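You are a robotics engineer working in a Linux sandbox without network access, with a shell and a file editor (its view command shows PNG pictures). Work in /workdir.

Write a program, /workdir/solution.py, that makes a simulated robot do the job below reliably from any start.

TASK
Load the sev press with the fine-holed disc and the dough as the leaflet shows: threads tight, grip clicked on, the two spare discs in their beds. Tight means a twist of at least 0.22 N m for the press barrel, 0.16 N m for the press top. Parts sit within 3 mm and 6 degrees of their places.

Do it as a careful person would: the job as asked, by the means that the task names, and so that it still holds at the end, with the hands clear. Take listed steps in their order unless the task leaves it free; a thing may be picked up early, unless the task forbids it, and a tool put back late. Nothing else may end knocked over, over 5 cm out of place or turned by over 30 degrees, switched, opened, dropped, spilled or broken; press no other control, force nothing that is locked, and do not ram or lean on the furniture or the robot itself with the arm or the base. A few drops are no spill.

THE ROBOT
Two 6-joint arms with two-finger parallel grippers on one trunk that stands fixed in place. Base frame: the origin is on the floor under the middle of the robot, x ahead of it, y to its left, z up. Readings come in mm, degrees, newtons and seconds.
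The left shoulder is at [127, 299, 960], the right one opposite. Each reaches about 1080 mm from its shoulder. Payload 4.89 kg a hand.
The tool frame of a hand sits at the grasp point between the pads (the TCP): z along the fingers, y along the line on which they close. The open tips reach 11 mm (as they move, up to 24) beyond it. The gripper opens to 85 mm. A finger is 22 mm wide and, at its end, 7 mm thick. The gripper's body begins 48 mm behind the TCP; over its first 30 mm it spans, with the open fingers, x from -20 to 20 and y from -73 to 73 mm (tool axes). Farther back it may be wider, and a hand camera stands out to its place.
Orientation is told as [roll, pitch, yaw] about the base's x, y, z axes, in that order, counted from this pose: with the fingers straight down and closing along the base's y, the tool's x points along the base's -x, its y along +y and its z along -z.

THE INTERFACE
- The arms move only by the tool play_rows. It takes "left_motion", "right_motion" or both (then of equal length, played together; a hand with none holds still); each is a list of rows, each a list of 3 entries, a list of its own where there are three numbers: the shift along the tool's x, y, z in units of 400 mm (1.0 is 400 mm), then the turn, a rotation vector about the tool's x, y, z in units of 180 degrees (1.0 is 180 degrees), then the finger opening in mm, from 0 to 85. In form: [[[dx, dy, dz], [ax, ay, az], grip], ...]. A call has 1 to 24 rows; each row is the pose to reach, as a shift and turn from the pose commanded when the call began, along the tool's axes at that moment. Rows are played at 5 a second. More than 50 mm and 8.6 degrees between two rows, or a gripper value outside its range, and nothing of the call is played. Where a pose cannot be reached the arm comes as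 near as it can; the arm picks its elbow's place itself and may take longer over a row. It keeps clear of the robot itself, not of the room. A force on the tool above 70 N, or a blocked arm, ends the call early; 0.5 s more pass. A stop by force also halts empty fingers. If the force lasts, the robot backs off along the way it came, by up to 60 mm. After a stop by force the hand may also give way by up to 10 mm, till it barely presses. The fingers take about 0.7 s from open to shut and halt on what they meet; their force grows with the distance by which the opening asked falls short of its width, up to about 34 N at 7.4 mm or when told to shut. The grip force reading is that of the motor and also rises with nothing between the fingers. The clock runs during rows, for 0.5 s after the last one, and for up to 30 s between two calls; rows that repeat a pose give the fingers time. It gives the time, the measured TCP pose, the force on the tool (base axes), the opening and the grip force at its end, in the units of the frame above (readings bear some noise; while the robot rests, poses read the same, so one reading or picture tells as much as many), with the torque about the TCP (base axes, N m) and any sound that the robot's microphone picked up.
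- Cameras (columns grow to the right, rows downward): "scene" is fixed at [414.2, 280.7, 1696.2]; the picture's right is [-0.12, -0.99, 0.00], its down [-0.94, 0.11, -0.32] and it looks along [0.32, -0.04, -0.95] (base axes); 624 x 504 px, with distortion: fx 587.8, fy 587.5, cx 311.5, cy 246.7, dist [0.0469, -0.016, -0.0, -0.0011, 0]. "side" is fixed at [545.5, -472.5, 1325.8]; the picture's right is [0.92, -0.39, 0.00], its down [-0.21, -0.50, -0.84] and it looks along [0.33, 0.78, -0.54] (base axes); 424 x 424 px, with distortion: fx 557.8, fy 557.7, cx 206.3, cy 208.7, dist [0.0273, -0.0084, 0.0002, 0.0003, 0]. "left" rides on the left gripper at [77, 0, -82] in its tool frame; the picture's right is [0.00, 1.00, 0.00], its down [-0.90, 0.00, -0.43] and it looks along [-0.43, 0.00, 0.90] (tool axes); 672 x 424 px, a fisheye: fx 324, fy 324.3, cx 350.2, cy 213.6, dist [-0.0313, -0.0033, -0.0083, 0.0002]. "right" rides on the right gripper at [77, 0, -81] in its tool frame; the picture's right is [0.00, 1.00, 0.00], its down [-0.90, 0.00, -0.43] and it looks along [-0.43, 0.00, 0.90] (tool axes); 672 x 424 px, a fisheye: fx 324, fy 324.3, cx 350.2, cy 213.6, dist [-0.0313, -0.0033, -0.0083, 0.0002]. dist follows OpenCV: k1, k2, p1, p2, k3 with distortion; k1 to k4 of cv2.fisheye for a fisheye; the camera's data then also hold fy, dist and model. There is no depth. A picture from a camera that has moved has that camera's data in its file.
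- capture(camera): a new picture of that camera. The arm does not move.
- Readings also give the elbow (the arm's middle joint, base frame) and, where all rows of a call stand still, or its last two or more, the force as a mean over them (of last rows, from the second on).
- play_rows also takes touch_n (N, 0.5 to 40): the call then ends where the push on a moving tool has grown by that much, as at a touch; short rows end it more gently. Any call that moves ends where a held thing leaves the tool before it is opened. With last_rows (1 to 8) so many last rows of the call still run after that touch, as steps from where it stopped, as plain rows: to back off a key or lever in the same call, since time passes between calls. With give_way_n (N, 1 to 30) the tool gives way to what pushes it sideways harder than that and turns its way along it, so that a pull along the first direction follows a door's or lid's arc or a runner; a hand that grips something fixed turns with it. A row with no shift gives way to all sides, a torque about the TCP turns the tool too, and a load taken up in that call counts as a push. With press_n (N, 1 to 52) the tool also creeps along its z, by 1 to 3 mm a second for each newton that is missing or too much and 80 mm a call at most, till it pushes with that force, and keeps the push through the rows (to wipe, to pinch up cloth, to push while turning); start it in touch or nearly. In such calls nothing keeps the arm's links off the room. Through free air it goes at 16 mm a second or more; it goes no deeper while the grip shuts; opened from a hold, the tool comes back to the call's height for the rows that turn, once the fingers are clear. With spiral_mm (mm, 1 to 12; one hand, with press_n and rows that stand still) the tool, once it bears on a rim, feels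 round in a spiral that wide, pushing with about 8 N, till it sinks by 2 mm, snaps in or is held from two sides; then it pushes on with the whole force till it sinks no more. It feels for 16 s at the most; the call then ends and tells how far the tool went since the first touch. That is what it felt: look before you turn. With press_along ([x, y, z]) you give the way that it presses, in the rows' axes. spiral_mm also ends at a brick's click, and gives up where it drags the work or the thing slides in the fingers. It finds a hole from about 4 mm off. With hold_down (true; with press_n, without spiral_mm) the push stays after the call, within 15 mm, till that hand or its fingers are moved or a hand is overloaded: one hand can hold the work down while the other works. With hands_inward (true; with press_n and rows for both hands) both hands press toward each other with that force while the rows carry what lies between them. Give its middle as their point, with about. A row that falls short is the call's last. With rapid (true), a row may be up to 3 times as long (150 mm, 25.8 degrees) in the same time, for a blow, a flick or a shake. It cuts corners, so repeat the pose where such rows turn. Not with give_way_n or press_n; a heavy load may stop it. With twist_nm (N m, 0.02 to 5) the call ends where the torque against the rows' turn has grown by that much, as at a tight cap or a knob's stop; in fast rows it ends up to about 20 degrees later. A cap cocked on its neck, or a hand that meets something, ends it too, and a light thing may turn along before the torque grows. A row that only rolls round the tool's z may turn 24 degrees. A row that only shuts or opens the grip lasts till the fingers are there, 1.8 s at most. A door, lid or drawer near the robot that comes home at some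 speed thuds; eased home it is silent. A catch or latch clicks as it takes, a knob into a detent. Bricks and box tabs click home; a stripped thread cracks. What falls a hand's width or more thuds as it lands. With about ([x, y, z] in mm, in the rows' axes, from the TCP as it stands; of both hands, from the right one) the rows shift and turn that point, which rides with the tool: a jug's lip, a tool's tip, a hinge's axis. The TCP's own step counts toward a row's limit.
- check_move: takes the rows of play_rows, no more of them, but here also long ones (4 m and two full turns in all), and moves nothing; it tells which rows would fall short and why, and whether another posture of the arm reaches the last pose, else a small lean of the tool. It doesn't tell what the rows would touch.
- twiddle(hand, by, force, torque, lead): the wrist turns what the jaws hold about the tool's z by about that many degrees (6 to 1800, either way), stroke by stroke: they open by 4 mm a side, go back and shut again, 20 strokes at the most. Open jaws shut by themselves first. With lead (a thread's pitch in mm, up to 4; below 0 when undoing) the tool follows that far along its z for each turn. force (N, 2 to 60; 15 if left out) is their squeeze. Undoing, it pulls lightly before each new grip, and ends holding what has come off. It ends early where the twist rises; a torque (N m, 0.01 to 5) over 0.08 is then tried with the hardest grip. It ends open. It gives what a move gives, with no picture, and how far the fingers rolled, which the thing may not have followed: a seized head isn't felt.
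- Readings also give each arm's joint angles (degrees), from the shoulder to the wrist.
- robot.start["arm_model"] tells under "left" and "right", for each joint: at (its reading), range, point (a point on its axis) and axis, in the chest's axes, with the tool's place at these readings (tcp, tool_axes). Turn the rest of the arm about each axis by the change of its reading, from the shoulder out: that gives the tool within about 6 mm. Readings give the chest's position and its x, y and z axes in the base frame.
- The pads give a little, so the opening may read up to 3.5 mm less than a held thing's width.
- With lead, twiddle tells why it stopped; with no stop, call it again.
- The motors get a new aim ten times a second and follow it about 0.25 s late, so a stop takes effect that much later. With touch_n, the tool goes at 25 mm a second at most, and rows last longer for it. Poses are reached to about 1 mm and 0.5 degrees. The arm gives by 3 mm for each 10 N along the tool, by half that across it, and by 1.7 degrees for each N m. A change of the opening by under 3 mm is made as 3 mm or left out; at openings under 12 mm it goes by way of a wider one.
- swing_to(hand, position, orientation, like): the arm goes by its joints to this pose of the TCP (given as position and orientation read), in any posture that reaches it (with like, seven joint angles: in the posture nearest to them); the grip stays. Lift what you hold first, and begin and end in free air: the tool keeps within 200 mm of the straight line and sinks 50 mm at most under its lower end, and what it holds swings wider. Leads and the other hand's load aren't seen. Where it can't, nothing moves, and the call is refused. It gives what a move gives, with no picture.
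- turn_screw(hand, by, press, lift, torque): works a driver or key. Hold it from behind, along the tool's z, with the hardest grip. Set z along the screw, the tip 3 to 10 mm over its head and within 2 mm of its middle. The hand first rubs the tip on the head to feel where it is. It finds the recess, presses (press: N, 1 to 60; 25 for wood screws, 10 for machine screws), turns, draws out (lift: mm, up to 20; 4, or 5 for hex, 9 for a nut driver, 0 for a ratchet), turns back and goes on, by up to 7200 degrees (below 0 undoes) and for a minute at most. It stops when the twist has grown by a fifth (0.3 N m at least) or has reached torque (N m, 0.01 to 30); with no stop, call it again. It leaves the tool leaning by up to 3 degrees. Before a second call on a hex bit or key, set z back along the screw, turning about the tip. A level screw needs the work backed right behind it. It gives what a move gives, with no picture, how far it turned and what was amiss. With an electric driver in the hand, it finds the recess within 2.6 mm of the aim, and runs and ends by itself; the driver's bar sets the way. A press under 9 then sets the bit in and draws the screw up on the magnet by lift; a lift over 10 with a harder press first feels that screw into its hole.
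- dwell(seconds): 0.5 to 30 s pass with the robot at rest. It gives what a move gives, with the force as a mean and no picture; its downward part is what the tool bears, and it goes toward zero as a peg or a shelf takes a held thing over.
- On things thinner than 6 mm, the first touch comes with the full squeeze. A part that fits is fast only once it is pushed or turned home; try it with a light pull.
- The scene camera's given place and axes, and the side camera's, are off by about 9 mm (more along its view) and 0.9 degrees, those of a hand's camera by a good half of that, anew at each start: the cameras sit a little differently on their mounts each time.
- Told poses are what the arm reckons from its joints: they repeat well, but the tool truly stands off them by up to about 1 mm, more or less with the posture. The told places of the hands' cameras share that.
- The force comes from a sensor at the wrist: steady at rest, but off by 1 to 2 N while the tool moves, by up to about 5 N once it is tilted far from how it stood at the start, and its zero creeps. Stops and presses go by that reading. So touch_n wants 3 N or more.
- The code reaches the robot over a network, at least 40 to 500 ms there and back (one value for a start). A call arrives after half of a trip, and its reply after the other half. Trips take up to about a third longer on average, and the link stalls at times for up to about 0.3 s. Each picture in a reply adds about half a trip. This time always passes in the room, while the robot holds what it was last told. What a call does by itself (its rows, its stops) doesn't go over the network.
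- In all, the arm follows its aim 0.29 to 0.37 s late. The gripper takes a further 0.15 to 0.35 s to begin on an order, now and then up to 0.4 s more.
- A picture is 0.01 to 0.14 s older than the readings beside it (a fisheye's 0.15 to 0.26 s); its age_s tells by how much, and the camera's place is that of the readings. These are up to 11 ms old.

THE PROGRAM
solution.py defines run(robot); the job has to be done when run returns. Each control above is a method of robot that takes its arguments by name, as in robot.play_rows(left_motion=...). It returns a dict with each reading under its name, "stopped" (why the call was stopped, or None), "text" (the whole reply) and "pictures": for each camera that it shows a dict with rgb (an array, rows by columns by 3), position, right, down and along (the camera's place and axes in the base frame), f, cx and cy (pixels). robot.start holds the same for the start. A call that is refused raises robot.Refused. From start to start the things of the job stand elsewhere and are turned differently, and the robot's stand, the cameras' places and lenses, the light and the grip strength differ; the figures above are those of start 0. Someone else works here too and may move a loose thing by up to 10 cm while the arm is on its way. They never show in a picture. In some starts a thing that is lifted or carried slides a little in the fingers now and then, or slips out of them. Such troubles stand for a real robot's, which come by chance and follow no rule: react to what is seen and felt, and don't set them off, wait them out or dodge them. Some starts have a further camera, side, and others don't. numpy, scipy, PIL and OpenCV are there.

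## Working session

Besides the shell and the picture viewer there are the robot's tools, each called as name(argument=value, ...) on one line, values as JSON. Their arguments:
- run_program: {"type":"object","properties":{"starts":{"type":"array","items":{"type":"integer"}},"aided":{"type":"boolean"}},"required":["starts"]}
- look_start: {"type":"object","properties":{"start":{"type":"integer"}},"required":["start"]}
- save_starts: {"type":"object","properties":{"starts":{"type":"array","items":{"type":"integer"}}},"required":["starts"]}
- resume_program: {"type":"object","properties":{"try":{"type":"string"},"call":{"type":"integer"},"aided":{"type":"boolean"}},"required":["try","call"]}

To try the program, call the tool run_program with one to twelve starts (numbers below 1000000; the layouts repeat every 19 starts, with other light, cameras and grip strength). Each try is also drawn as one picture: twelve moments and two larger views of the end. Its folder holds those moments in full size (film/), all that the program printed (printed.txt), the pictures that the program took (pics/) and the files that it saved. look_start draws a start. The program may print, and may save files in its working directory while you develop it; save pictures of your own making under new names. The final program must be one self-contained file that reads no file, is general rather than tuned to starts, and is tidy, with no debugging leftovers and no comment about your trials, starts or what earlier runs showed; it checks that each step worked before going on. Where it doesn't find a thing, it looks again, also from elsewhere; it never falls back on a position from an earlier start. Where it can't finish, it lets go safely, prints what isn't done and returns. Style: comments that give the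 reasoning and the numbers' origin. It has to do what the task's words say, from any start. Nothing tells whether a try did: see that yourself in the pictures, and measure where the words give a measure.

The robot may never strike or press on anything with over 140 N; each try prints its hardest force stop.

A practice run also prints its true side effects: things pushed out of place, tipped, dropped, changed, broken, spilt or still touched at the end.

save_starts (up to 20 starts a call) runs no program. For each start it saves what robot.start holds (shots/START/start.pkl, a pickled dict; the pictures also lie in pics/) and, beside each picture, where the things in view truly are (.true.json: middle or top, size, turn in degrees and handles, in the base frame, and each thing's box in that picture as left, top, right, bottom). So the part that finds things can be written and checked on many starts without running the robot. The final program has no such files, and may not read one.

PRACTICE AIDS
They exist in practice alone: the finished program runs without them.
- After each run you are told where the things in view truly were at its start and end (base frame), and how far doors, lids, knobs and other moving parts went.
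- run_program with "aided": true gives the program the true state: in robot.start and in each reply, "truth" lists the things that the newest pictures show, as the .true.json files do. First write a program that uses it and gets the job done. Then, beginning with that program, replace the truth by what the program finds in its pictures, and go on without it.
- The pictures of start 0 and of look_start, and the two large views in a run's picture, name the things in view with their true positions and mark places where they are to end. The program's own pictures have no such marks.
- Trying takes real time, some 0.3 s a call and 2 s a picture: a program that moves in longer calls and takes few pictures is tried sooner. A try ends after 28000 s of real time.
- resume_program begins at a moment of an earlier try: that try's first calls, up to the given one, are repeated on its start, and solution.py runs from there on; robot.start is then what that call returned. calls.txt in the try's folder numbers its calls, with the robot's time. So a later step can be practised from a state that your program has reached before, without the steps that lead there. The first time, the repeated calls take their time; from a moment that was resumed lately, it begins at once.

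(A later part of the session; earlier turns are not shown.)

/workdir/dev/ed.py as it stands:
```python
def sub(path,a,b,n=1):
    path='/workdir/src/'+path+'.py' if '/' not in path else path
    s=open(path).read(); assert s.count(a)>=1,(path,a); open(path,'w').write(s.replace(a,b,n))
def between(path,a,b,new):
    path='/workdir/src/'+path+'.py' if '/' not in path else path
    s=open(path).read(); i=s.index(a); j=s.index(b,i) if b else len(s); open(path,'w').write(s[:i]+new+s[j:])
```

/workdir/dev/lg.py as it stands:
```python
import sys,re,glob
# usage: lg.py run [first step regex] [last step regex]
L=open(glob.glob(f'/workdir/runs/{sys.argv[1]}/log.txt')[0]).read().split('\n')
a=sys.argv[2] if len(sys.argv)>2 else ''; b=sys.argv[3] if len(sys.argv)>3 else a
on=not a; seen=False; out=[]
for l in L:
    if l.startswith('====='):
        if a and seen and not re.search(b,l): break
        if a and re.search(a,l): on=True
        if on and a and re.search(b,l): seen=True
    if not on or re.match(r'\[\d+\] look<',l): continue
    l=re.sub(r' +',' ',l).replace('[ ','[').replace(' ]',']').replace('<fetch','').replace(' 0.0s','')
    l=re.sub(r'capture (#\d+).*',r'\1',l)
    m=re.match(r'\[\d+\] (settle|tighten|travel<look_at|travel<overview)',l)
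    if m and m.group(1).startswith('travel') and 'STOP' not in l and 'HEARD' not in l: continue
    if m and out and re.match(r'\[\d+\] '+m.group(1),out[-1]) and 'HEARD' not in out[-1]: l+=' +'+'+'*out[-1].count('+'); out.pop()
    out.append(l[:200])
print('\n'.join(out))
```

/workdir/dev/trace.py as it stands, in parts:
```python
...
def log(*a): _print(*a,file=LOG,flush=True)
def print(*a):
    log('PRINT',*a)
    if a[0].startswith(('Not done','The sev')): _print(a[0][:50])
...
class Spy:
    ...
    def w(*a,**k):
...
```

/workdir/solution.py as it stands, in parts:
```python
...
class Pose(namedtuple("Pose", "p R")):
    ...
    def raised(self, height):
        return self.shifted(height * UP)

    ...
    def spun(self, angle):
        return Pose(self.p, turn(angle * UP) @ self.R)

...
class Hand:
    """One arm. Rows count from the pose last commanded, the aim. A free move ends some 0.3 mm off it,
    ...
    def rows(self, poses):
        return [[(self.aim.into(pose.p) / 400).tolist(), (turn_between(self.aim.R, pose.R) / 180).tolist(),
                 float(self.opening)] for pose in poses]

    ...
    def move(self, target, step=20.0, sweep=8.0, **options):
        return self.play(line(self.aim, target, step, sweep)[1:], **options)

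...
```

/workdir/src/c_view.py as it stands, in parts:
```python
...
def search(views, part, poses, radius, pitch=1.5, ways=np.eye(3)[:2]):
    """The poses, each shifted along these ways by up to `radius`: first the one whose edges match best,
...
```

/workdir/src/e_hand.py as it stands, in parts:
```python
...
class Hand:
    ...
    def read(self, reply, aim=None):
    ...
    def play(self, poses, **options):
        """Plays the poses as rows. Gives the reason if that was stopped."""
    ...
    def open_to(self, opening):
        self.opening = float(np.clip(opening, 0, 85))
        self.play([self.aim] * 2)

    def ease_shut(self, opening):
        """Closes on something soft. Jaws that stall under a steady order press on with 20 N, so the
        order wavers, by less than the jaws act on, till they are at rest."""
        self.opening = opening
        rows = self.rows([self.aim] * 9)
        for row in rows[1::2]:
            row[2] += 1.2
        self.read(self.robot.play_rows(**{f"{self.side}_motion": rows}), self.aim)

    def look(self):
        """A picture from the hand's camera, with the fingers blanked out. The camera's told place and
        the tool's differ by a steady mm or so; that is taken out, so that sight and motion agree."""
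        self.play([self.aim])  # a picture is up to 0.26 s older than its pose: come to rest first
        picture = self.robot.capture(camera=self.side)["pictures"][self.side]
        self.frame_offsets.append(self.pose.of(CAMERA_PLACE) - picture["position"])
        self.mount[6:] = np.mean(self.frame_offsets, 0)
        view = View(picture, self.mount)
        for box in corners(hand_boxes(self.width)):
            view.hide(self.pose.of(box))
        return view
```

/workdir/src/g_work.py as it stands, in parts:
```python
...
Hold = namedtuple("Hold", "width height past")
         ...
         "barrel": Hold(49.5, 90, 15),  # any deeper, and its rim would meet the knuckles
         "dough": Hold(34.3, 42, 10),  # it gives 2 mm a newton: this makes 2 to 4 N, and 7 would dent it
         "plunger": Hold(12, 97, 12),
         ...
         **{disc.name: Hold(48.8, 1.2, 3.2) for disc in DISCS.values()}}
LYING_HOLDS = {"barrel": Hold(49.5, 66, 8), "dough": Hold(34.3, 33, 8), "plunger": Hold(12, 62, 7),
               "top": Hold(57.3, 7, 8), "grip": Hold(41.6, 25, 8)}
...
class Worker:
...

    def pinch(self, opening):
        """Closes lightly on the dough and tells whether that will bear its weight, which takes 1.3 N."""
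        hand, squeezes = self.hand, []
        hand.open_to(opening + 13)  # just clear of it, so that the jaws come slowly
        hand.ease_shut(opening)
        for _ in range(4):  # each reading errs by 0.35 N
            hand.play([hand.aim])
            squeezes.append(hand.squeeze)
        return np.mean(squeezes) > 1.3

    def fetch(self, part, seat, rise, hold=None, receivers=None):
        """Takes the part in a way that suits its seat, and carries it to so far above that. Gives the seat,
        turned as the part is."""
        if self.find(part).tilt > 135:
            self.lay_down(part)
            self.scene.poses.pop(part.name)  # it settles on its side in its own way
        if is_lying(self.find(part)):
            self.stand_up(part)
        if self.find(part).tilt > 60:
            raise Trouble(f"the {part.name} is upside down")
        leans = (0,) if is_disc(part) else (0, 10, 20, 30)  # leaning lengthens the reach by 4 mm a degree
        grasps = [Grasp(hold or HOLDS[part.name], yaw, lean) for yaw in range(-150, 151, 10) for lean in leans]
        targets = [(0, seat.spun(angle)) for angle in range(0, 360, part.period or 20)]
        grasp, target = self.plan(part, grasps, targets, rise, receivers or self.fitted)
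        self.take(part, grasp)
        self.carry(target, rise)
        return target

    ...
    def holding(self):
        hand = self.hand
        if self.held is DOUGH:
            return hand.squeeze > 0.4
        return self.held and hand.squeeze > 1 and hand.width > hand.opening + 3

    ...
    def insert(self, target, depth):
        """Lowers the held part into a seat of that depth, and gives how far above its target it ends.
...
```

```bash
cd /workdir && cat > dev/pn.py <<'E'
import sys,re,glob
for f in sorted(sum((glob.glob(f'/workdir/runs/{a}*/log.txt') for a in sys.argv[1:]),[])):
    T={int(l.split()[0]):float(l.split()[1]) for l in open(f.replace('log.txt','calls.txt')) if l[0].isdigit()}
    L=open(f).read().split('\n')
    for i,l in enumerate(L):
        if 'ease_shut' in l:
            n=int(l[1:l.index(']')]); w=[re.search(r' w ([\d.]+) ([\d.]+)',x).groups() for x in L[i:i+5]]
            print(f.split('/')[-2],n,'dt',[round(T[k]-T[k-1],1) for k in range(n-1,n+4)],w[0][0],w[-1][0],'%.1f'%(sum(float(x[1]) for x in w)/5))
E
python3 dev/pn.py 067 068; for r in 064 065 066; do grep -o "([0-9.]*)" runs/$r*/out.txt | tr -d '()' | sort | uniq -c | awk '{printf "%s:%s ",$2,$1}'; echo; done
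```

```text
067_start39 348 dt [1.5, 2.9, 0.9, 0.9, 0.9] 35.3 35.3 3.3
067_start41 254 dt [1.6, 3.0, 1.1, 1.0, 1.0] 35.2 35.2 2.8
067_start49 280 dt [1.5, 3.2, 1.0, 1.0, 0.9] 34.5 34.5 3.7
067_start56 256 dt [1.5, 2.9, 0.8, 0.9, 0.9] 35.1 35.1 2.2
068_start38 290 dt [1.5, 3.0, 1.1, 1.0, 1.1] 35.7 35.7 3.7
068_start40 255 dt [1.8, 3.7, 1.3, 1.3, 1.2] 33.9 33.9 2.0
068_start42 303 dt [1.7, 3.1, 1.2, 1.1, 1.1] 35.7 35.7 2.9
068_start43 401 dt [1.5, 2.9, 0.9, 0.9, 0.9] 35.3 35.3 2.4
068_start44 306 dt [1.7, 3.5, 1.2, 1.2, 1.2] 34.0 34.0 3.2
068_start45 373 dt [1.5, 2.9, 0.9, 0.9, 0.9] 35.3 35.3 2.5
068_start46 283 dt [1.9, 3.4, 1.3, 1.4, 1.4] 35.2 35.2 3.8
068_start47 283 dt [1.9, 3.3, 1.3, 1.3, 1.3] 35.3 35.3 3.1
1.9:3 2.0:1 2.1:2 2.4:1 2.8:2 3.0:19 3.1:4 3.2:4 3.3:1 3.4:1 3.8:1 4.2:1 
2.9:1 3.0:21 3.1:4 3.4:4 3.5:1 3.6:1 3.8:3 3.9:1 4.0:1 4.3:2 4.4:2 4.5:1 4.7:1 4.8:2 
3.0:15 3.1:3 3.2:4 3.4:4 3.6:1 3.7:2 3.8:2 4.2:1 
```

```bash
cd /workdir
cat dev/x6.py; ls runs/055_start22 runs/063_start28; head -14 runs/063*/out.txt | cut -c1-200; head -18 runs/055*/out.txt | cut -c1-220
```

```text
def run(robot):
    h=Hand(robot,'left'); home=h.pose; rng=np.random.default_rng()
    F=open('out.txt','w')
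    def go(poses,w):
        h.opening=w; r=robot.play_rows(left_motion=h.rows(poses)); h.read(r,poses[-1]); dt=r['time']-go.t; go.t=r['time']
        return '(%.1f)%.1f/%.1f%s '%(dt,h.width,h.squeeze,'STOP' if h.stopped else '')
    go.t=0
    for i in range(21):
        dz=(0,-10,-19)[i%3]; w=(38.6,38,37.5)[i//3%3]
        h.opening=58; h.move(home.spun(rng.uniform(-80,80)).raised(dz),sweep=8); z=h.aim
        go([z,z],43)
        s='%3d %.1f '%(dz,w)+go([z],w); f=[]
        for k in range(3): go([z],w); f.append(h.squeeze)
        s+='f=%.1f ^'%np.mean(f)+go([z.raised(k) for k in (1,2,4,6,6,6,6,6)],w)
        T={t['name']:t for t in robot.capture(camera='left').get('truth') or []}
        s+=str(T['potato dough roll']['centre'])
        go([z.raised(3),z.raised(1)],w)
        print(s,file=F,flush=True)
        h.open_to(58)
runs/055_start22:
calls.txt
film
film.png
kymo.png
out.txt
pics
printed.txt
solution.py

runs/063_start28:
calls.txt
film
film.png
out.txt
printed.txt
solution.py
 -42 40.0/0.1 40.0/0.0 | 37.3/1.0 37.3/1.0 37.3/1.0 
 -41 39.2/0.5 39.2/0.6 | 38.1/0.2STOP 38.3/0.6 38.3/1.5 
   4 39.2/0.5 39.2/0.3 | 41.6/0.0STOP 38.1/0.8 38.1/1.1 
 -57 39.2/0.3 39.2/0.9 | 38.1/1.4STOP 38.1/0.4 38.1/1.1 
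   4 40.0/0.5 40.0/0.0 | 37.5/2.0 37.5/2.0 37.5/1.2 
 -47 39.2/0.0 39.2/0.1 | 39.2/0.0 39.2/0.2 39.2/0.0 
 -34 39.7/0.1 39.7/0.0 | 39.7/0.1 39.7/0.1 39.7/0.0 
 -54 39.7/0.4 39.7/0.3 | 38.1/1.1STOP 38.1/0.7 38.1/1.6 
  29 39.2/0.7 39.2/0.7 | 38.3/0.0STOP 38.9/1.1 38.3/0.7 
   6 40.5/0.0STOP 40.5/0.1 | 38.1/1.4 38.1/0.9 38.1/1.3 
 -13 39.2/0.6 39.2/0.2 | 38.3/0.7 38.3/0.9 38.3/0.7 
 -27 39.7/0.0 39.7/0.6 | 38.3/0.1STOP 38.3/0.7 38.3/0.5 
  41 39.7/0.7 39.7/0.6 | 39.7/1.4STOP 38.1/1.1 38.1/1.1 
  46 39.2/0.6 39.2/0.7 | 48.1/0.1STOP 38.3/0.9 38.3/1.1 
  66 37.4/1.4 37.4/0.7 37.4/1.2 
  66 38.2/0.9 38.2/0.7 38.2/1.1 
  81 38.2/0.0STOP 38.2/0.6 38.2/0.7 
  41 36.7/1.4 36.7/0.7 36.7/1.2 
 -43 38.2/0.5 38.2/1.1 38.2/0.4 
 -46 36.4/1.3 36.4/0.8 36.4/1.0 
 -66 37.4/0.9 37.4/0.8 37.4/1.0 
  -6 37.4/0.8 37.4/1.2 37.4/1.1 
 -21 47.2/0.0STOP 38.2/1.7 38.2/1.1 
  32 38.5/0.6 38.2/0.7 38.5/0.7 
 -30 37.4/1.5 37.4/1.4 37.4/1.2 
  60 37.4/0.9 37.4/0.3 37.4/0.6 
  58 38.2/0.9 37.4/0.6 38.2/0.6 
 -72 37.4/0.2STOP 38.2/0.1 38.2/0.4 
  -8 36.4/1.3 36.4/1.3 36.4/1.7 
 -37 38.2/0.7 38.2/0.3STOP 38.2/0.6 
 -70 36.0/1.2 36.0/0.9 36.0/0.9 
  82 37.4/0.0STOP 37.4/0.4 37.4/1.0 
```

```bash
cd /workdir && cat > dev/x12.py <<'E'


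def run(robot):
    h=Hand(robot,'left'); home=h.pose
    F=open('out.txt','w')
    def go(*ws,wob=0):
        h.opening=ws[-1]; ps=[h.aim.spun(wob*((len(ws)-1-i)%2)).raised(.5*wob*((len(ws)-1-i)%2)) for i in range(len(ws))]; rows=h.rows(ps)
        for r,w in zip(rows,ws): r[2]=float(w)
        r=robot.play_rows(left_motion=rows); h.read(r,ps[-1]); dt=r['time']-go.t; go.t=r['time']; go.r=r
        return dt,h.width,h.squeeze,bool(h.stopped)
    go.t=0
    for y,w in ((0,34.8),(90,34.8)):
        h.opening=50; h.move(home.spun(y),sweep=8)
        for i in range(18):
            go(47); a=.7
            R=[go(*[w+a,w]*6,wob=1)]+[go(w) for _ in range(4)]
            print('(%.1f) %.1f %.1f %.1f'%(R[0][0],R[0][1],R[-1][1],np.mean([r[2] for r in R])),'STOP'*any(r[3] for r in R),end='|',file=F,flush=True)
        go(50); print(file=F)
E
cat src/[a-h]_*.py dev/x12.py > solution.py; grep -h "carry.*held thing left" runs/06[78]*/log.txt | grep -o " w [0-9. ]*" | tr '\n' ' '
```

```text
 w 41.0 0.2    w 2.9 0.1    w 48.0 0.0   w 40.3 0.0    w 46.8 0.0    w 40.3 0.2    w 48.4 0.0   w 48.8 0.0    w 33.3 0.1   w 2.6 0.0   
```

resume_program(try="068_start40", call=253)

```text
start 40: the program ran to its end; ended at 946 s after 220 calls; force stops 0; side effects: sev dough broken; picture: runs/069_start40/film.png
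truly, at the start (base frame, mm): sev press stand middle [831.0, 284.0, 754.0], turned -73.0 degrees; six-sided ring middle [693.0, 368.0, 749.0], turned 1.0 degrees; fine-holed disc middle [693.0, 203.0, 761.0], turned -79.0 degrees; potato dough roll middle [891.0, 128.0, 770.0], turned -94.0 degrees; plunger middle [872.0, 476.0, 795.0], turned 61.0 degrees; star disc middle [708.0, 127.0, 761.0], turned -79.0 degrees; slotted disc middle [678.0, 280.0, 761.0], turned -79.0 degrees; press barrel middle [668.0, 486.0, 765.0], turned 109.0 degrees; press top middle [783.0, 461.0, 753.0], turned -30.0 degrees; wooden palm grip middle [717.0, -7.0, 759.0], turned -122.0 degrees
truly, at the end (base frame, mm): sev press stand middle [832.0, 284.0, 754.0], turned -73.0 degrees; six-sided ring middle [813.0, 342.0, 770.0], turned 43.0 degrees; fine-holed disc middle [813.0, 341.0, 766.0], turned -86.0 degrees; potato dough roll middle [891.0, 129.0, 770.0], turned -119.0 degrees; plunger middle [872.0, 476.0, 795.0], turned 61.0 degrees; star disc middle [833.0, 278.0, 765.0], turned -73.0 degrees; slotted disc middle [852.0, 217.0, 765.0], turned -72.0 degrees; press barrel middle [813.0, 342.0, 820.0], turned 177.0 degrees; press top middle [784.0, 460.0, 753.0], turned -31.0 degrees; wooden palm grip middle [717.0, -7.0, 759.0], turned -122.0 degrees; steel saucer middle [857.0, 50.0, 745.0], turned 180.0 degrees; sev press leaflet middle [1079.0, 239.0, 873.0], turned -90.0 degrees; disc board middle [693.0, 203.0, 750.0], turned -79.0 degrees; folded blue t-shirt middle [823.0, -175.0, 750.0], turned -91.0 degrees; folded blue t-shirt middle [825.0, -178.0, 771.0], turned -89.0 degrees; orange t-shirt middle [1064.0, -161.0, 773.0], its own corners (two of the hem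, then the upper outer ends) [[985.0, -168.0, 741.0], [1057.0, -156.0, 741.0], [1115.0, -260.0, 741.0], [1010.0, -85.0, 741.0]], the middle of its top edge [1149.0, -184.0, 745.0], 20% lying open
```

```bash
cd /workdir && cat runs/069*/out.txt
```

```text
(4.0) 35.5 35.5 2.6 |(3.4) 35.2 35.2 2.3 |(3.5) 35.5 35.5 1.6 |(3.4) 34.7 34.7 2.5 |(3.4) 34.7 34.7 2.2 |(3.5) 35.2 35.2 1.7 |(3.4) 34.4 34.4 2.5 |(3.4) 34.7 34.7 2.5 |(3.4) 34.7 34.7 2.3 |(3.5) 34.7 34.7 1.9 |(3.4) 35.2 35.2 2.0 |(3.5) 35.5 35.5 0.9 |(3.5) 36.8 33.9 1.0 |(4.4) 33.9 33.9 1.3 |(3.5) 35.2 35.2 1.2 |(4.1) 33.9 33.9 1.3 |(3.5) 33.9 33.9 1.2 |(4.2) 33.9 33.9 1.2 |
(3.5) 35.2 35.2 3.6 |(3.5) 35.2 35.2 3.9 |(3.4) 36.0 36.0 2.5 |(3.5) 35.2 35.2 3.4 |(3.5) 35.2 35.2 3.9 |(3.4) 36.0 36.0 3.0 |(3.4) 35.5 35.5 3.3 |(3.5) 35.5 35.5 3.4 |(3.5) 35.2 35.2 3.9 |(4.1) 29.6 34.7 3.3 STOP|(3.4) 36.8 36.8 0.0 |(4.0) 34.4 34.4 1.2 |(3.4) 36.5 36.5 0.4 |(3.4) 36.8 36.8 0.1 |(3.4) 35.5 35.2 0.5 |(3.5) 35.5 35.5 0.5 |(3.4) 34.7 34.7 0.7 |(3.5) 35.2 35.2 0.8 |
```

```bash
cd /workdir
sed -n '/^def run/,$p' runs/056*/solution.py | tail -14; cut -c1-150 runs/056*/out.txt | head -30; echo; cut -c1-130 runs/062*/out.txt | head -24
```

```text
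    def go(poses,ws):
        rows=h.rows(poses)
        for r,w in zip(rows,ws): r[2]=w
        h.opening=ws[-1]; r=robot.play_rows(left_motion=rows); h.read(r,poses[-1]); dt=r['time']-go.t; go.t=r['time']
        return '(%.1f)%.1f/%.1f%s '%(dt,h.width,h.squeeze,'STOP' if h.stopped else '')
    go.t=0
    for i in range(50):
        h.opening=58; h.move(home.spun(rng.uniform(-40,40)),sweep=8); z=h.aim
        go([z,z],[43,43])
        if i<22: w=37.5; s='A '+go([z.raised(2.5)],[w])
        else: w=38.6; s='B '+go([z.raised(2.5),z.raised(.2)],[37.2,w])
        s+=go([z.shifted((2,0,1))],[w])+go([z.raised(1)]*4,[w]*4)
        print(s,file=F,flush=True)
        h.open_to(58)
A (1.6)38.2/1.2 (1.0)38.2/1.8 (1.5)38.2/1.7 
A (1.9)38.2/0.7STOP (0.9)38.2/1.7 (1.5)38.2/0.7 
A (1.6)36.7/1.0 (1.0)36.7/1.5 (1.5)36.7/1.1 
A (1.6)38.2/1.4 (1.0)38.2/0.9 (1.5)38.2/0.4 
A (1.7)36.7/1.4 (0.9)36.7/2.0 (1.6)36.7/2.4 
A (1.6)40.0/0.5 (0.6)38.2/1.2STOP (1.6)38.2/0.8 
A (1.6)36.7/1.5 (0.9)36.7/2.0 (1.6)36.7/1.7 
A (1.6)37.4/0.5 (1.0)37.4/0.3 (1.5)37.4/0.4 
A (1.7)38.2/0.1 (0.8)38.2/0.4STOP (1.6)38.2/0.2 
A (1.9)38.2/0.1STOP (1.0)38.2/1.6 (1.5)38.2/0.5 
A (1.6)38.2/0.5 (1.0)38.2/0.0 (1.5)38.2/0.4 
A (1.6)38.2/0.0 (1.0)38.2/0.3 (1.5)38.2/0.1 
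A (1.6)37.4/0.7 (0.9)37.4/1.4STOP (1.6)37.4/0.7 
A (1.6)37.4/0.7 (1.0)37.4/0.1 (1.6)37.4/0.2 
A (1.7)37.4/0.6 (0.9)37.4/1.0 (1.6)37.4/0.6 
A (1.7)37.4/0.0 (0.9)37.4/0.2 (1.6)37.4/0.2 
A (1.7)36.4/1.4 (1.2)36.4/2.1STOP (1.5)36.4/1.5 
A (1.6)37.4/0.9 (1.0)37.4/1.2STOP (1.5)37.4/1.1 
A (1.7)37.4/0.2 (0.9)37.4/0.3 (1.6)37.4/0.1 
A (1.6)37.4/0.1 (1.0)37.4/0.1 (1.5)37.4/0.3 
A (1.7)37.4/0.1 (0.9)37.4/0.6 (1.6)37.4/0.2 
A (1.7)38.2/0.4 (0.9)38.2/0.6 (1.7)38.2/0.5 
B (1.8)38.9/0.8 (1.0)38.9/0.4 (1.5)38.9/0.8 
B (1.8)38.9/0.1 (1.0)39.2/0.3 (1.5)39.2/0.3 
B (1.8)39.2/0.4 (1.2)39.2/0.3 (1.5)39.2/0.3 
B (1.8)39.2/0.5 (1.0)39.2/0.3 (1.7)39.2/0.2 
B (1.8)38.5/0.0 (1.0)38.5/0.2 (1.5)38.5/0.1 
B (1.8)38.5/0.1 (1.0)38.5/0.1 (1.5)38.5/0.0 
B (1.9)38.5/1.0 (0.9)38.5/0.4 (1.6)38.5/0.1 
B (1.8)38.9/0.2 (0.9)38.9/0.4 (1.6)38.9/0.8 

50.0>(91.5s)50.5 40.0>(1.6s)40.5 39.5>(1.2s)40.5 39.0>(1.3s)40.5 38.5>(1.2s)40.5 38.0>(1.9s)37.3 37.5>(1.2s)37.3 37.0>(1.2s)37.3 3
50.0>(1.6s)50.5 40.0>(1.6s)40.5 38.6>(1.3s)40.5 38.6>(1.2s)40.5 37.2>(1.8s)37.3 37.2>(1.3s)37.3 
50.0>(1.6s)50.5 40.0>(1.4s)40.5 38.3>(1.9s)37.3 38.3>(1.2s)37.3 38.3>(1.2s)37.3 38.3>(1.3s)37.3 
50.0>(1.4s)50.5 40.0>(1.6s)40.5 37.6>(1.9s)37.3 37.6>(1.2s)37.3 37.6>(1.2s)37.3 
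50.0>(1.7s)50.5 40.0>(1.6s)40.5 41.0>(1.2s)40.5 41.0>(1.2s)40.5 41.4>(1.2s)40.5 41.8>(1.2s)40.5 41.8>(1.2s)40.5 
50.0>(1.8s)50.5 40.0>(1.6s)40.5 42.4>(1.2s)43.2 42.4>(1.2s)43.2 
50.0>(1.6s)50.5 36.0>(1.6s)36.5 37.4>(1.2s)36.5 37.4>(1.2s)36.5 37.4>(1.3s)36.5 
30.0>(1.4s)30.5 37.4>(1.3s)37.3 30.0>(1.9s)30.5 37.4>(1.6s)37.3 30.0>(1.6s)30.5 37.4>(1.6s)37.3 47.0>(1.5s)47.2 37.4>(1.4s)37.3 47
time: 186.6
left_position: [772.6, 41.5, 854.3]
left_orientation: [0.1, 0.2, 0.3]
left_ft_force: [-0.5, -0.7, -0.3]
left_mean force: [-0.38, -0.78, -0.09]
left_wrist_torque: [0.11, -0.07, -0.01]
left_grip_width: 37.3
left_grip_force: 0.0
left_joint angles: [18.4, 50.5, 0.0, 59.4, 109.8, 90.0, 18.7]
left_elbow: [368.9, 310.0, 1229.9]
right_position: [480.3, -329.7, 1080.4]
right_orientation: [0.1, 0.0, -0.1]
right_ft_force: [-0.6, -0.1, 0.3]
right_mean force: [-0.42, -0.09, 0.31]
right_wrist_torque: [0.01, -0.08, 0.0]
right_grip_width: 85.3
```

```bash
cd /workdir && grep -c "^B.*STOP" runs/056*/out.txt; cat > dev/x13.py <<'E'


def run(robot):
    h=Hand(robot,'left'); home=h.pose
    F=open('out.txt','w')
    def go(*ws,wob=0):
        h.opening=ws[-1]; ps=[h.aim.spun(wob*((len(ws)-1-i)%2)).raised(.5*wob*((len(ws)-1-i)%2)) for i in range(len(ws))]; rows=h.rows(ps)
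        for r,w in zip(rows,ws): r[2]=float(w)
        r=robot.play_rows(left_motion=rows); h.read(r,ps[-1]); dt=r['time']-go.t; go.t=r['time']; go.r=r
        return dt,h.width,h.squeeze,bool(h.stopped)
    go.t=0
    for y in (90,0,45):
        h.opening=50; h.move(home.spun(y),sweep=8)
        for i in range(30):
            go(47); ws=[33.3+.55*k for k in range(6)]
            R=[go(*ws,wob=1)]+[go(ws[-1]) for _ in range(2)]
            print('(%.1f) %.1f%s %.1f'%(R[0][0],R[0][1],'>%.1f'%R[-1][1] if abs(R[-1][1]-R[0][1])>.6 else '',np.mean([r[2] for r in R]))+'STOP'*any(r[3] for r in R),end='|',file=F,flush=True)
        go(50); print(file=F)
E
cat src/[a-h]_*.py dev/x13.py > solution.py
```

```text
0
```

resume_program(try="068_start40", call=253)

```text
start 40: the program ran to its end; ended at 1177 s after 366 calls; force stops 0; side effects: sev dough broken; picture: runs/070_start40/film.png
truly, at the start (base frame, mm): sev press stand middle [831.0, 284.0, 754.0], turned -73.0 degrees; six-sided ring middle [693.0, 368.0, 749.0], turned 1.0 degrees; fine-holed disc middle [693.0, 203.0, 761.0], turned -79.0 degrees; potato dough roll middle [891.0, 128.0, 770.0], turned -94.0 degrees; plunger middle [872.0, 476.0, 795.0], turned 61.0 degrees; star disc middle [708.0, 127.0, 761.0], turned -79.0 degrees; slotted disc middle [678.0, 280.0, 761.0], turned -79.0 degrees; press barrel middle [668.0, 486.0, 765.0], turned 109.0 degrees; press top middle [783.0, 461.0, 753.0], turned -30.0 degrees; wooden palm grip middle [717.0, -7.0, 759.0], turned -122.0 degrees
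truly, at the end (base frame, mm): sev press stand middle [832.0, 284.0, 754.0], turned -73.0 degrees; six-sided ring middle [813.0, 342.0, 770.0], turned 43.0 degrees; potato dough roll middle [891.0, 128.0, 770.0], turned -94.0 degrees; plunger middle [872.0, 476.0, 795.0], turned 61.0 degrees; star disc middle [833.0, 278.0, 765.0], turned -73.0 degrees; slotted disc middle [852.0, 217.0, 765.0], turned -72.0 degrees; press barrel middle [813.0, 342.0, 820.0], turned 177.0 degrees; press top middle [784.0, 460.0, 753.0], turned -31.0 degrees; wooden palm grip middle [717.0, -7.0, 759.0], turned -122.0 degrees; steel saucer middle [857.0, 50.0, 745.0], turned 180.0 degrees; sev press leaflet middle [1079.0, 239.0, 873.0], turned -90.0 degrees; disc board middle [693.0, 203.0, 750.0], turned -79.0 degrees; folded blue t-shirt middle [823.0, -175.0, 750.0], turned -91.0 degrees; folded blue t-shirt middle [825.0, -178.0, 771.0], turned -89.0 degrees; orange t-shirt middle [1064.0, -161.0, 773.0], its own corners (two of the hem, then the upper outer ends) [[985.0, -168.0, 741.0], [1057.0, -156.0, 741.0], [1115.0, -260.0, 741.0], [1010.0, -85.0, 741.0]], the middle of its top edge [1149.0, -184.0, 745.0], 20% lying open
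```

```bash
cd /workdir && cat runs/070*/out.txt
```

```text
(2.3) 35.2 3.1|(2.2) 35.2 3.3|(2.5) 35.2 3.2|(2.3) 35.2 3.0|(2.2) 35.2 2.8|(2.3) 35.2 3.2|(2.3) 35.2 2.7|(2.2) 34.7 2.5|(2.3) 34.7 2.5|(2.2) 34.4 2.2|(2.3) 35.2 2.0|(2.9) 36.8 0.6|(2.2) 34.7 0.8|(2.2) 34.7 0.8|(3.0) 36.0 0.8|(2.2) 34.4>37.1 0.4|(2.3) 34.7 0.8|(3.0) 37.1 0.1|(3.0) 36.8 0.0|(3.0) 37.1 0.0|(2.2) 37.1 0.1|(2.2) 34.4 1.3|(2.3) 34.7 1.0|(2.3) 34.7 1.1|(2.9) 37.1 0.0|(2.2) 34.4 1.0|(2.2) 34.7 1.0|(2.9) 36.0 0.3|(2.3) 34.4 1.1|(2.3) 34.7 0.8|
(2.2) 35.2 3.7|(2.3) 35.2 3.3|(2.2) 35.5 3.8|(2.3) 34.7 4.4|(2.2) 35.5 3.6|(2.3) 34.7 4.0|(2.3) 35.2 4.1|(2.2) 35.2 3.6|(2.3) 35.2 3.5|(2.2) 35.5 3.4|(2.3) 35.5 3.2|(2.3) 35.5 3.2|(2.2) 34.7 4.2|(2.3) 35.5 3.2|(2.3) 35.2 3.1|(2.2) 35.2 3.1|(2.3) 35.2 2.8|(2.3) 35.2 2.9|(2.2) 34.7 2.6|(2.2) 34.7 2.7|(2.3) 35.2 1.5|(2.3) 35.5 1.2|(2.9) 37.1>36.5 2.1|(2.9) 44.8>36.8 0.0|(2.2) 34.4 1.0|(3.0) 37.1 0.0|(2.2) 34.4 0.8|(2.9) 36.8 0.1|(3.0) 37.1 0.1|(2.3) 35.2 0.8|
(2.3) 34.4 1.4|(2.9) 37.1 0.1|(3.0) 37.1 0.3|(2.3) 34.4 1.4|(2.3) 34.7 1.2|(2.3) 35.2 0.7|(2.2) 34.4 1.4|(2.2) 37.1 0.1|(2.3) 34.7 0.8|(2.2) 35.5 0.8|(2.2) 34.7 1.5|(2.2) 34.7 1.2|(3.0) 37.1 0.0|(2.3) 34.7 1.2|(2.3) 34.7 0.9|(3.0) 37.1 0.0|(2.3) 34.4 1.1|(2.2) 34.7 0.7|(3.2) 37.1 0.1|(2.3) 34.4 0.8|(2.3) 34.4 1.2|(2.3) 34.4 1.1|(2.3) 34.4 1.0|(2.2) 34.7 0.9|(3.0) 36.8 0.1|(2.2) 34.7 1.0|(2.3) 34.4 1.1|(3.1) 36.8 0.1|(2.9) 37.1 0.0|(2.3) 34.7 0.9|
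```

```bash
cd /workdir
sed -i 's/ws=\[33.3+.55\*k for k in range(6)\]/ws=np.linspace(34.8,37.4,6)/; s/range(30)/range(22)/' dev/x13.py; cat src/[a-h]_*.py dev/x13.py > solution.py
```

```text
(no output)
```

resume_program(try="068_start40", call=253)

```text
start 40: the program ran to its end; ended at 1013 s after 270 calls; force stops 0; side effects: none; picture: runs/071_start40/film.png
truly, at the start (base frame, mm): sev press stand middle [831.0, 284.0, 754.0], turned -73.0 degrees; six-sided ring middle [693.0, 368.0, 749.0], turned 1.0 degrees; fine-holed disc middle [693.0, 203.0, 761.0], turned -79.0 degrees; potato dough roll middle [891.0, 128.0, 770.0], turned -94.0 degrees; plunger middle [872.0, 476.0, 795.0], turned 61.0 degrees; star disc middle [708.0, 127.0, 761.0], turned -79.0 degrees; slotted disc middle [678.0, 280.0, 761.0], turned -79.0 degrees; press barrel middle [668.0, 486.0, 765.0], turned 109.0 degrees; press top middle [783.0, 461.0, 753.0], turned -30.0 degrees; wooden palm grip middle [717.0, -7.0, 759.0], turned -122.0 degrees
truly, at the end (base frame, mm): sev press stand middle [832.0, 284.0, 754.0], turned -73.0 degrees; six-sided ring middle [813.0, 342.0, 770.0], turned 43.0 degrees; potato dough roll middle [891.0, 128.0, 770.0], turned -93.0 degrees; plunger middle [872.0, 476.0, 795.0], turned 61.0 degrees; star disc middle [833.0, 278.0, 765.0], turned -73.0 degrees; slotted disc middle [852.0, 217.0, 765.0], turned -72.0 degrees; press barrel middle [813.0, 342.0, 820.0], turned 177.0 degrees; press top middle [784.0, 460.0, 753.0], turned -31.0 degrees; wooden palm grip middle [717.0, -7.0, 759.0], turned -122.0 degrees; steel saucer middle [857.0, 50.0, 745.0], turned 180.0 degrees; sev press leaflet middle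 [1079.0, 239.0, 873.0], turned -90.0 degrees; disc board middle [693.0, 203.0, 750.0], turned -79.0 degrees; folded blue t-shirt middle [823.0, -175.0, 750.0], turned -91.0 degrees; folded blue t-shirt middle [825.0, -178.0, 771.0], turned -89.0 degrees; orange t-shirt middle [1064.0, -161.0, 773.0], its own corners (two of the hem, then the upper outer ends) [[985.0, -168.0, 741.0], [1057.0, -156.0, 741.0], [1115.0, -260.0, 741.0], [1010.0, -85.0, 741.0]], the middle of its top edge [1149.0, -184.0, 745.0], 20% lying open
```

```bash
cd /workdir && cat runs/071*/out.txt | sed 's/(2.[23]) //g'
```

```text
36.5 1.9|36.8 2.0|36.5 1.9|36.0 2.5|(2.4) 36.5 2.2|36.5 2.2|36.5 1.9|36.0 2.3|36.5 1.5|36.0 2.2|36.5 1.2|36.5 1.2|36.0 1.3|36.5 1.3|36.8 0.7|36.5 0.9|36.0 1.6|(2.9) 38.1 1.6STOP|36.8 0.8|36.0 1.8|36.5 1.2|36.5 1.1|
36.5 2.5|36.5 2.9|36.0 2.8|36.5 2.2|36.5 2.5|36.5 1.8|36.8 1.5|36.5 2.5|36.5 2.3|36.0 2.8|36.8 2.5|36.5 2.5|36.5 2.3|36.8 2.0|36.5 2.2|36.5 2.5|36.8 1.9|36.5 2.5|36.8 2.0|(2.9) 37.1 1.6|36.0 2.3|36.5 2.0|
36.0 1.7|36.0 1.7|36.5 1.3|36.0 1.5|(2.9) 38.7 0.6|(2.9) 37.6 0.1|36.0 0.9|(2.9) 38.1 0.1|36.0 0.9|36.0 1.0|36.0 0.6|36.0 1.0|36.5 1.1|(2.9) 37.6 0.1|(3.1) 38.1 0.0|(2.9) 38.4 0.1|35.5 0.7|36.0 0.8|(3.0) 38.4 0.1|38.4 0.0|(3.0) 38.7 0.0|36.0 0.8|
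```

```bash
cd /workdir
python3 - <<'E'
import sys; sys.path.insert(0,'dev')
from ed import *
between('e_hand','    def ease_shut(self','    def look(self','''    def ease_shut(self, opening):
        """Closes on something soft, to about a mm under this opening. Jaws that stall a mm short of their
        order press on with 20 N; so the order starts lower and rises ahead of them, and its last steps
        are too small to be made. The hand sways a little, else the first row would wait for the jaws."""
        rows = self.rows([self.aim.spun(1).raised(0.5), self.aim] * 3)
        for row, order in zip(rows, np.linspace(opening - 2.6, opening, 6)):
            row[2] = self.opening = float(order)
        self.read(self.robot.play_rows(**{f"{self.side}_motion": rows}), self.aim)

    def mean_squeeze(self):
        """A single reading errs by 0.35 N."""
        squeezes = []
        for _ in range(5):
            self.play([self.aim])
            squeezes.append(self.squeeze)
        return np.mean(squeezes)

''')
sub('g_work','''"dough": Hold(34.3, 42, 10),  # it gives 2 mm a newton: this makes 2 to 4 N, and 7 would dent it''','''"dough": Hold(37.4, 42, 10),  # 3 mm short of its width; see `pinch`''')
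sub('g_work','"dough": Hold(34.3, 33, 8)','"dough": Hold(37.4, 33, 8)')
between('g_work','    def pinch(self, opening):','    def fetch(self','''    def pinch(self, opening):
        """Closes lightly on the dough and tells whether that will bear its weight, which takes 1.4 N. It
        is spoilt when squeezed to under 30 mm, and stalled jaws go up to 7.4 mm past the opening asked."""
        for _ in range(3):
            self.hand.open_to(opening + 10)
            self.hand.ease_shut(opening)
            if self.hand.mean_squeeze() > 1.4:
                return True
        return False

''')
sub('g_work','return hand.squeeze > 0.4','return hand.squeeze > 0.7 or hand.mean_squeeze() > 0.5')
E
grep -h -B1 "locate \[1\] dough's end" runs/05[23]*/log.txt runs/06[78]*/log.txt | sed 's/  */ /g' | awk '/TRUE potato/{t=$7} /locate/{printf "%s:%s ",t,$(NF-1); t="-"}'; echo; python3 dev/lg.py 068_start45 "ring into" | sed 's/  */ /g' | grep -v "lift<\|settle<" | cut -c1-150 | awk 'NR<22 || NR>52' | head -60
```

```text
797.0]:1.00) 797.0]:0.70) -:0.28) -:0.27) 797.0]:0.51) -:0.41) -:0.39) 797.0]:0.90) 770.0]:0.16) 797.0]:1.00) 770.0]:0.33) -:0.31) -:0.28) -:0.35) -:0.33) -:0.29) -:0.29) -:0.27) 759.0]:0.16) 797.0]:1.00) 797.0]:1.00) 797.0]:1.00) 797.0]:1.00) 797.0]:1.00) 797.0]:1.00) 797.0]:0.54) -:0.54) -:0.54) -:0.54) -:0.54) -:0.54) -:0.53) -:0.54) 797.0]:1.00) 797.0]:1.00) 797.0]:1.00) 797.0]:1.00) 797.0]:1.00) 797.0]:1.00) 
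===== ring into the stand t=190
 > plan ring [124] [6] 28 [3] -> (G(0,0,0) <[897.9 257.6 760.5] y32.8 t0.0>) 0.1s
[105] travel<look_from [741.3 501.2 800.5] [0. 0. -0.1] F [-0.3 -0.4 0.7] T 0.01 w 85.1 0.0 
[107] #18
 > locate [1] ring <[742. 501.1 739.5] y25.4 t0.0> -> (<[741.9 500.5 739.5] y25.0 t0.0> 0.90)
[108] take [742.3 500.4 800.5] [0. 0. -0.1] F [-0.4 0. 0.3] T 0.02 w 70.3 0.2 
[109] take [742. 500.1 773.4] [0. 0. -0.1] F [-0.1 -0.6 0.2] T 0.02 w 70.3 0.0 
[110] take [741.6 501. 769.2] [0. 0. -0.1] F [-0.2 -0.3 0.6] T 0.0 w 70.3 0.0 
[111] open_to<grip [742. 500.2 769.4] [0. 0. 0.4] F [0. -0.7 1.2] T 0.01 w 56.8 30.2 
[113] travel<carry [898.2 257.5 818.4] [-0.3 -0.2 8.2] F [-0.5 0.3 -1.1] T -0.01 w 56.4 27.7 
[115] #19
 TRUE six-sided ring [897.0, 258.0, 798.0] 29.0 0 [789.0, 807.0]
 > locate [1] stand <[894.9 319.6 739.5] y92.8 t0.0> -> (<[895.2 318.6 739.5] y92.9 t0.0> 0.92)
[117] lower_to<insert [898. 257.3 797.2] [0.1 0.2 8.2] F [0.5 0.3 0.1] T 0.02 w 56.4 28.1 touch
[120] #20
 TRUE six-sided ring [897.0, 258.0, 779.0] 29.0 1 [770.0, 789.0]
[122] lower_to<insert [898.9 257.9 797.6] [-0.3 -0.2 8.2] F [-0.4 -0.3 0.6] T 0.01 w 56.4 28.7 touch
[125] lower_to<insert [898.2 258.8 797.6] [0.1 0.1 8.2] F [0.2 0.1 0.7] T 0.0 w 56.4 28.3 touch
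[128] lower_to<insert [898. 258.6 797.4] [0.1 0.1 8.2] F [-0.2 0.1 0.9] T 0.0 w 56.4 28.8 touch
[131] lower_to<insert [896.9 257. 797.4] [-0.1 -0.1 8.4] F [-0.3 -0.1 0.7] T -0.02 w 56.4 28.5 touch
[134] lower_to<insert [897.7 257. 797.5] [-0.1 -0.1 8.4] F [0.5 0.2 0.9] T 0.0 w 56.4 28.4 touch
 > locate [2] stand <[894.9 319.6 739.5] y92.8 t0.0> -> (<[895.1 319.2 739.5] y92.7 t0.0> 0.93) 0.1s
PRINT ring into the stand: the ring is not in its place
 > plan ring [124] [6] 28 [3] -> (G(0,0,0) <[897.9 257.6 760.5] y32.8 t0.0>) 0.1s
[195] travel<look_from [741.3 500.7 800.1] [0. 0.1 0.] F [-0.3 -0.4 0.5] T -0.01 w 85.1 0.0 
[197] #27
 > locate [1] ring <[741.9 500.5 739.5] y25.0 t0.0> -> (<[741.6 500.5 739.5] y21.3 t0.0> 0.94)
[198] take [741.3 500.6 800.2] [0. 0.1 0.] F [-0.4 -0.3 0.4] T 0.0 w 70.3 0.1 
[199] take [741.6 500.7 773.3] [0. 0.1 0.] F [0.1 -0.2 0.8] T 0.01 w 70.3 0.0 
[200] take [741.7 500.5 769.7] [0. 0.1 0.] F [0.4 -0.4 0.9] T 0.01 w 70.3 0.1 
[201] open_to<grip [741.6 500.5 769.6] [0. 0.1 0.] F [-0.1 -0.3 0.5] T 0.0 w 56.4 28.3 
[203] travel<carry [897.5 257.2 818.6] [-0.4 0.1 11.5] F [-0.5 0.6 -0.6] T -0.01 w 56.4 28.6 
[205] #28
 TRUE six-sided ring [897.0, 257.0, 798.0] 33.0 0 [789.0, 807.0]
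 > locate [1] stand <[894.9 319.6 739.5] y92.8 t0.0> -> (<[895.1 318.5 739.5] y93.0 t0.0> 0.90)
[207] lower_to<insert [898.5 257.6 790.8] [0.1 0.1 11.5] F [0.2 0.1 1.5] T 0.0 w 56.4 27.8 touch
 > insert <[897.9 257.6 760.5] y32.8 t0.0> 7.00 -> 0.20
[208] open_to<release [898.5 257.5 790.8] [0.1 0.1 11.5] F [0.3 -0.3 0.8] T -0.01 w 66.7 0.0 
[209] travel<look_from [897.5 257.6 823.4] [0.1 0. 60.] F [-0.3 0.2 0.5] T 0.0 w 85.1 0.0 
[211] #29
 TRUE six-sided ring [898.0, 258.0, 770.0] 33.0 0 [761.0, 779.0]
[212] travel<look_from [897.3 257.5 823.5] [0. 0. -59.9] F [-0.2 0. 0.3] T 0.0 w 85.1 0.0 
[214] #30
 > fit [2] ring <[897.9 257.6 760.5] y92.8 t0.0> -> (<[898.2 257.8 760.6] y92.8 t0.0> 0.80)
```

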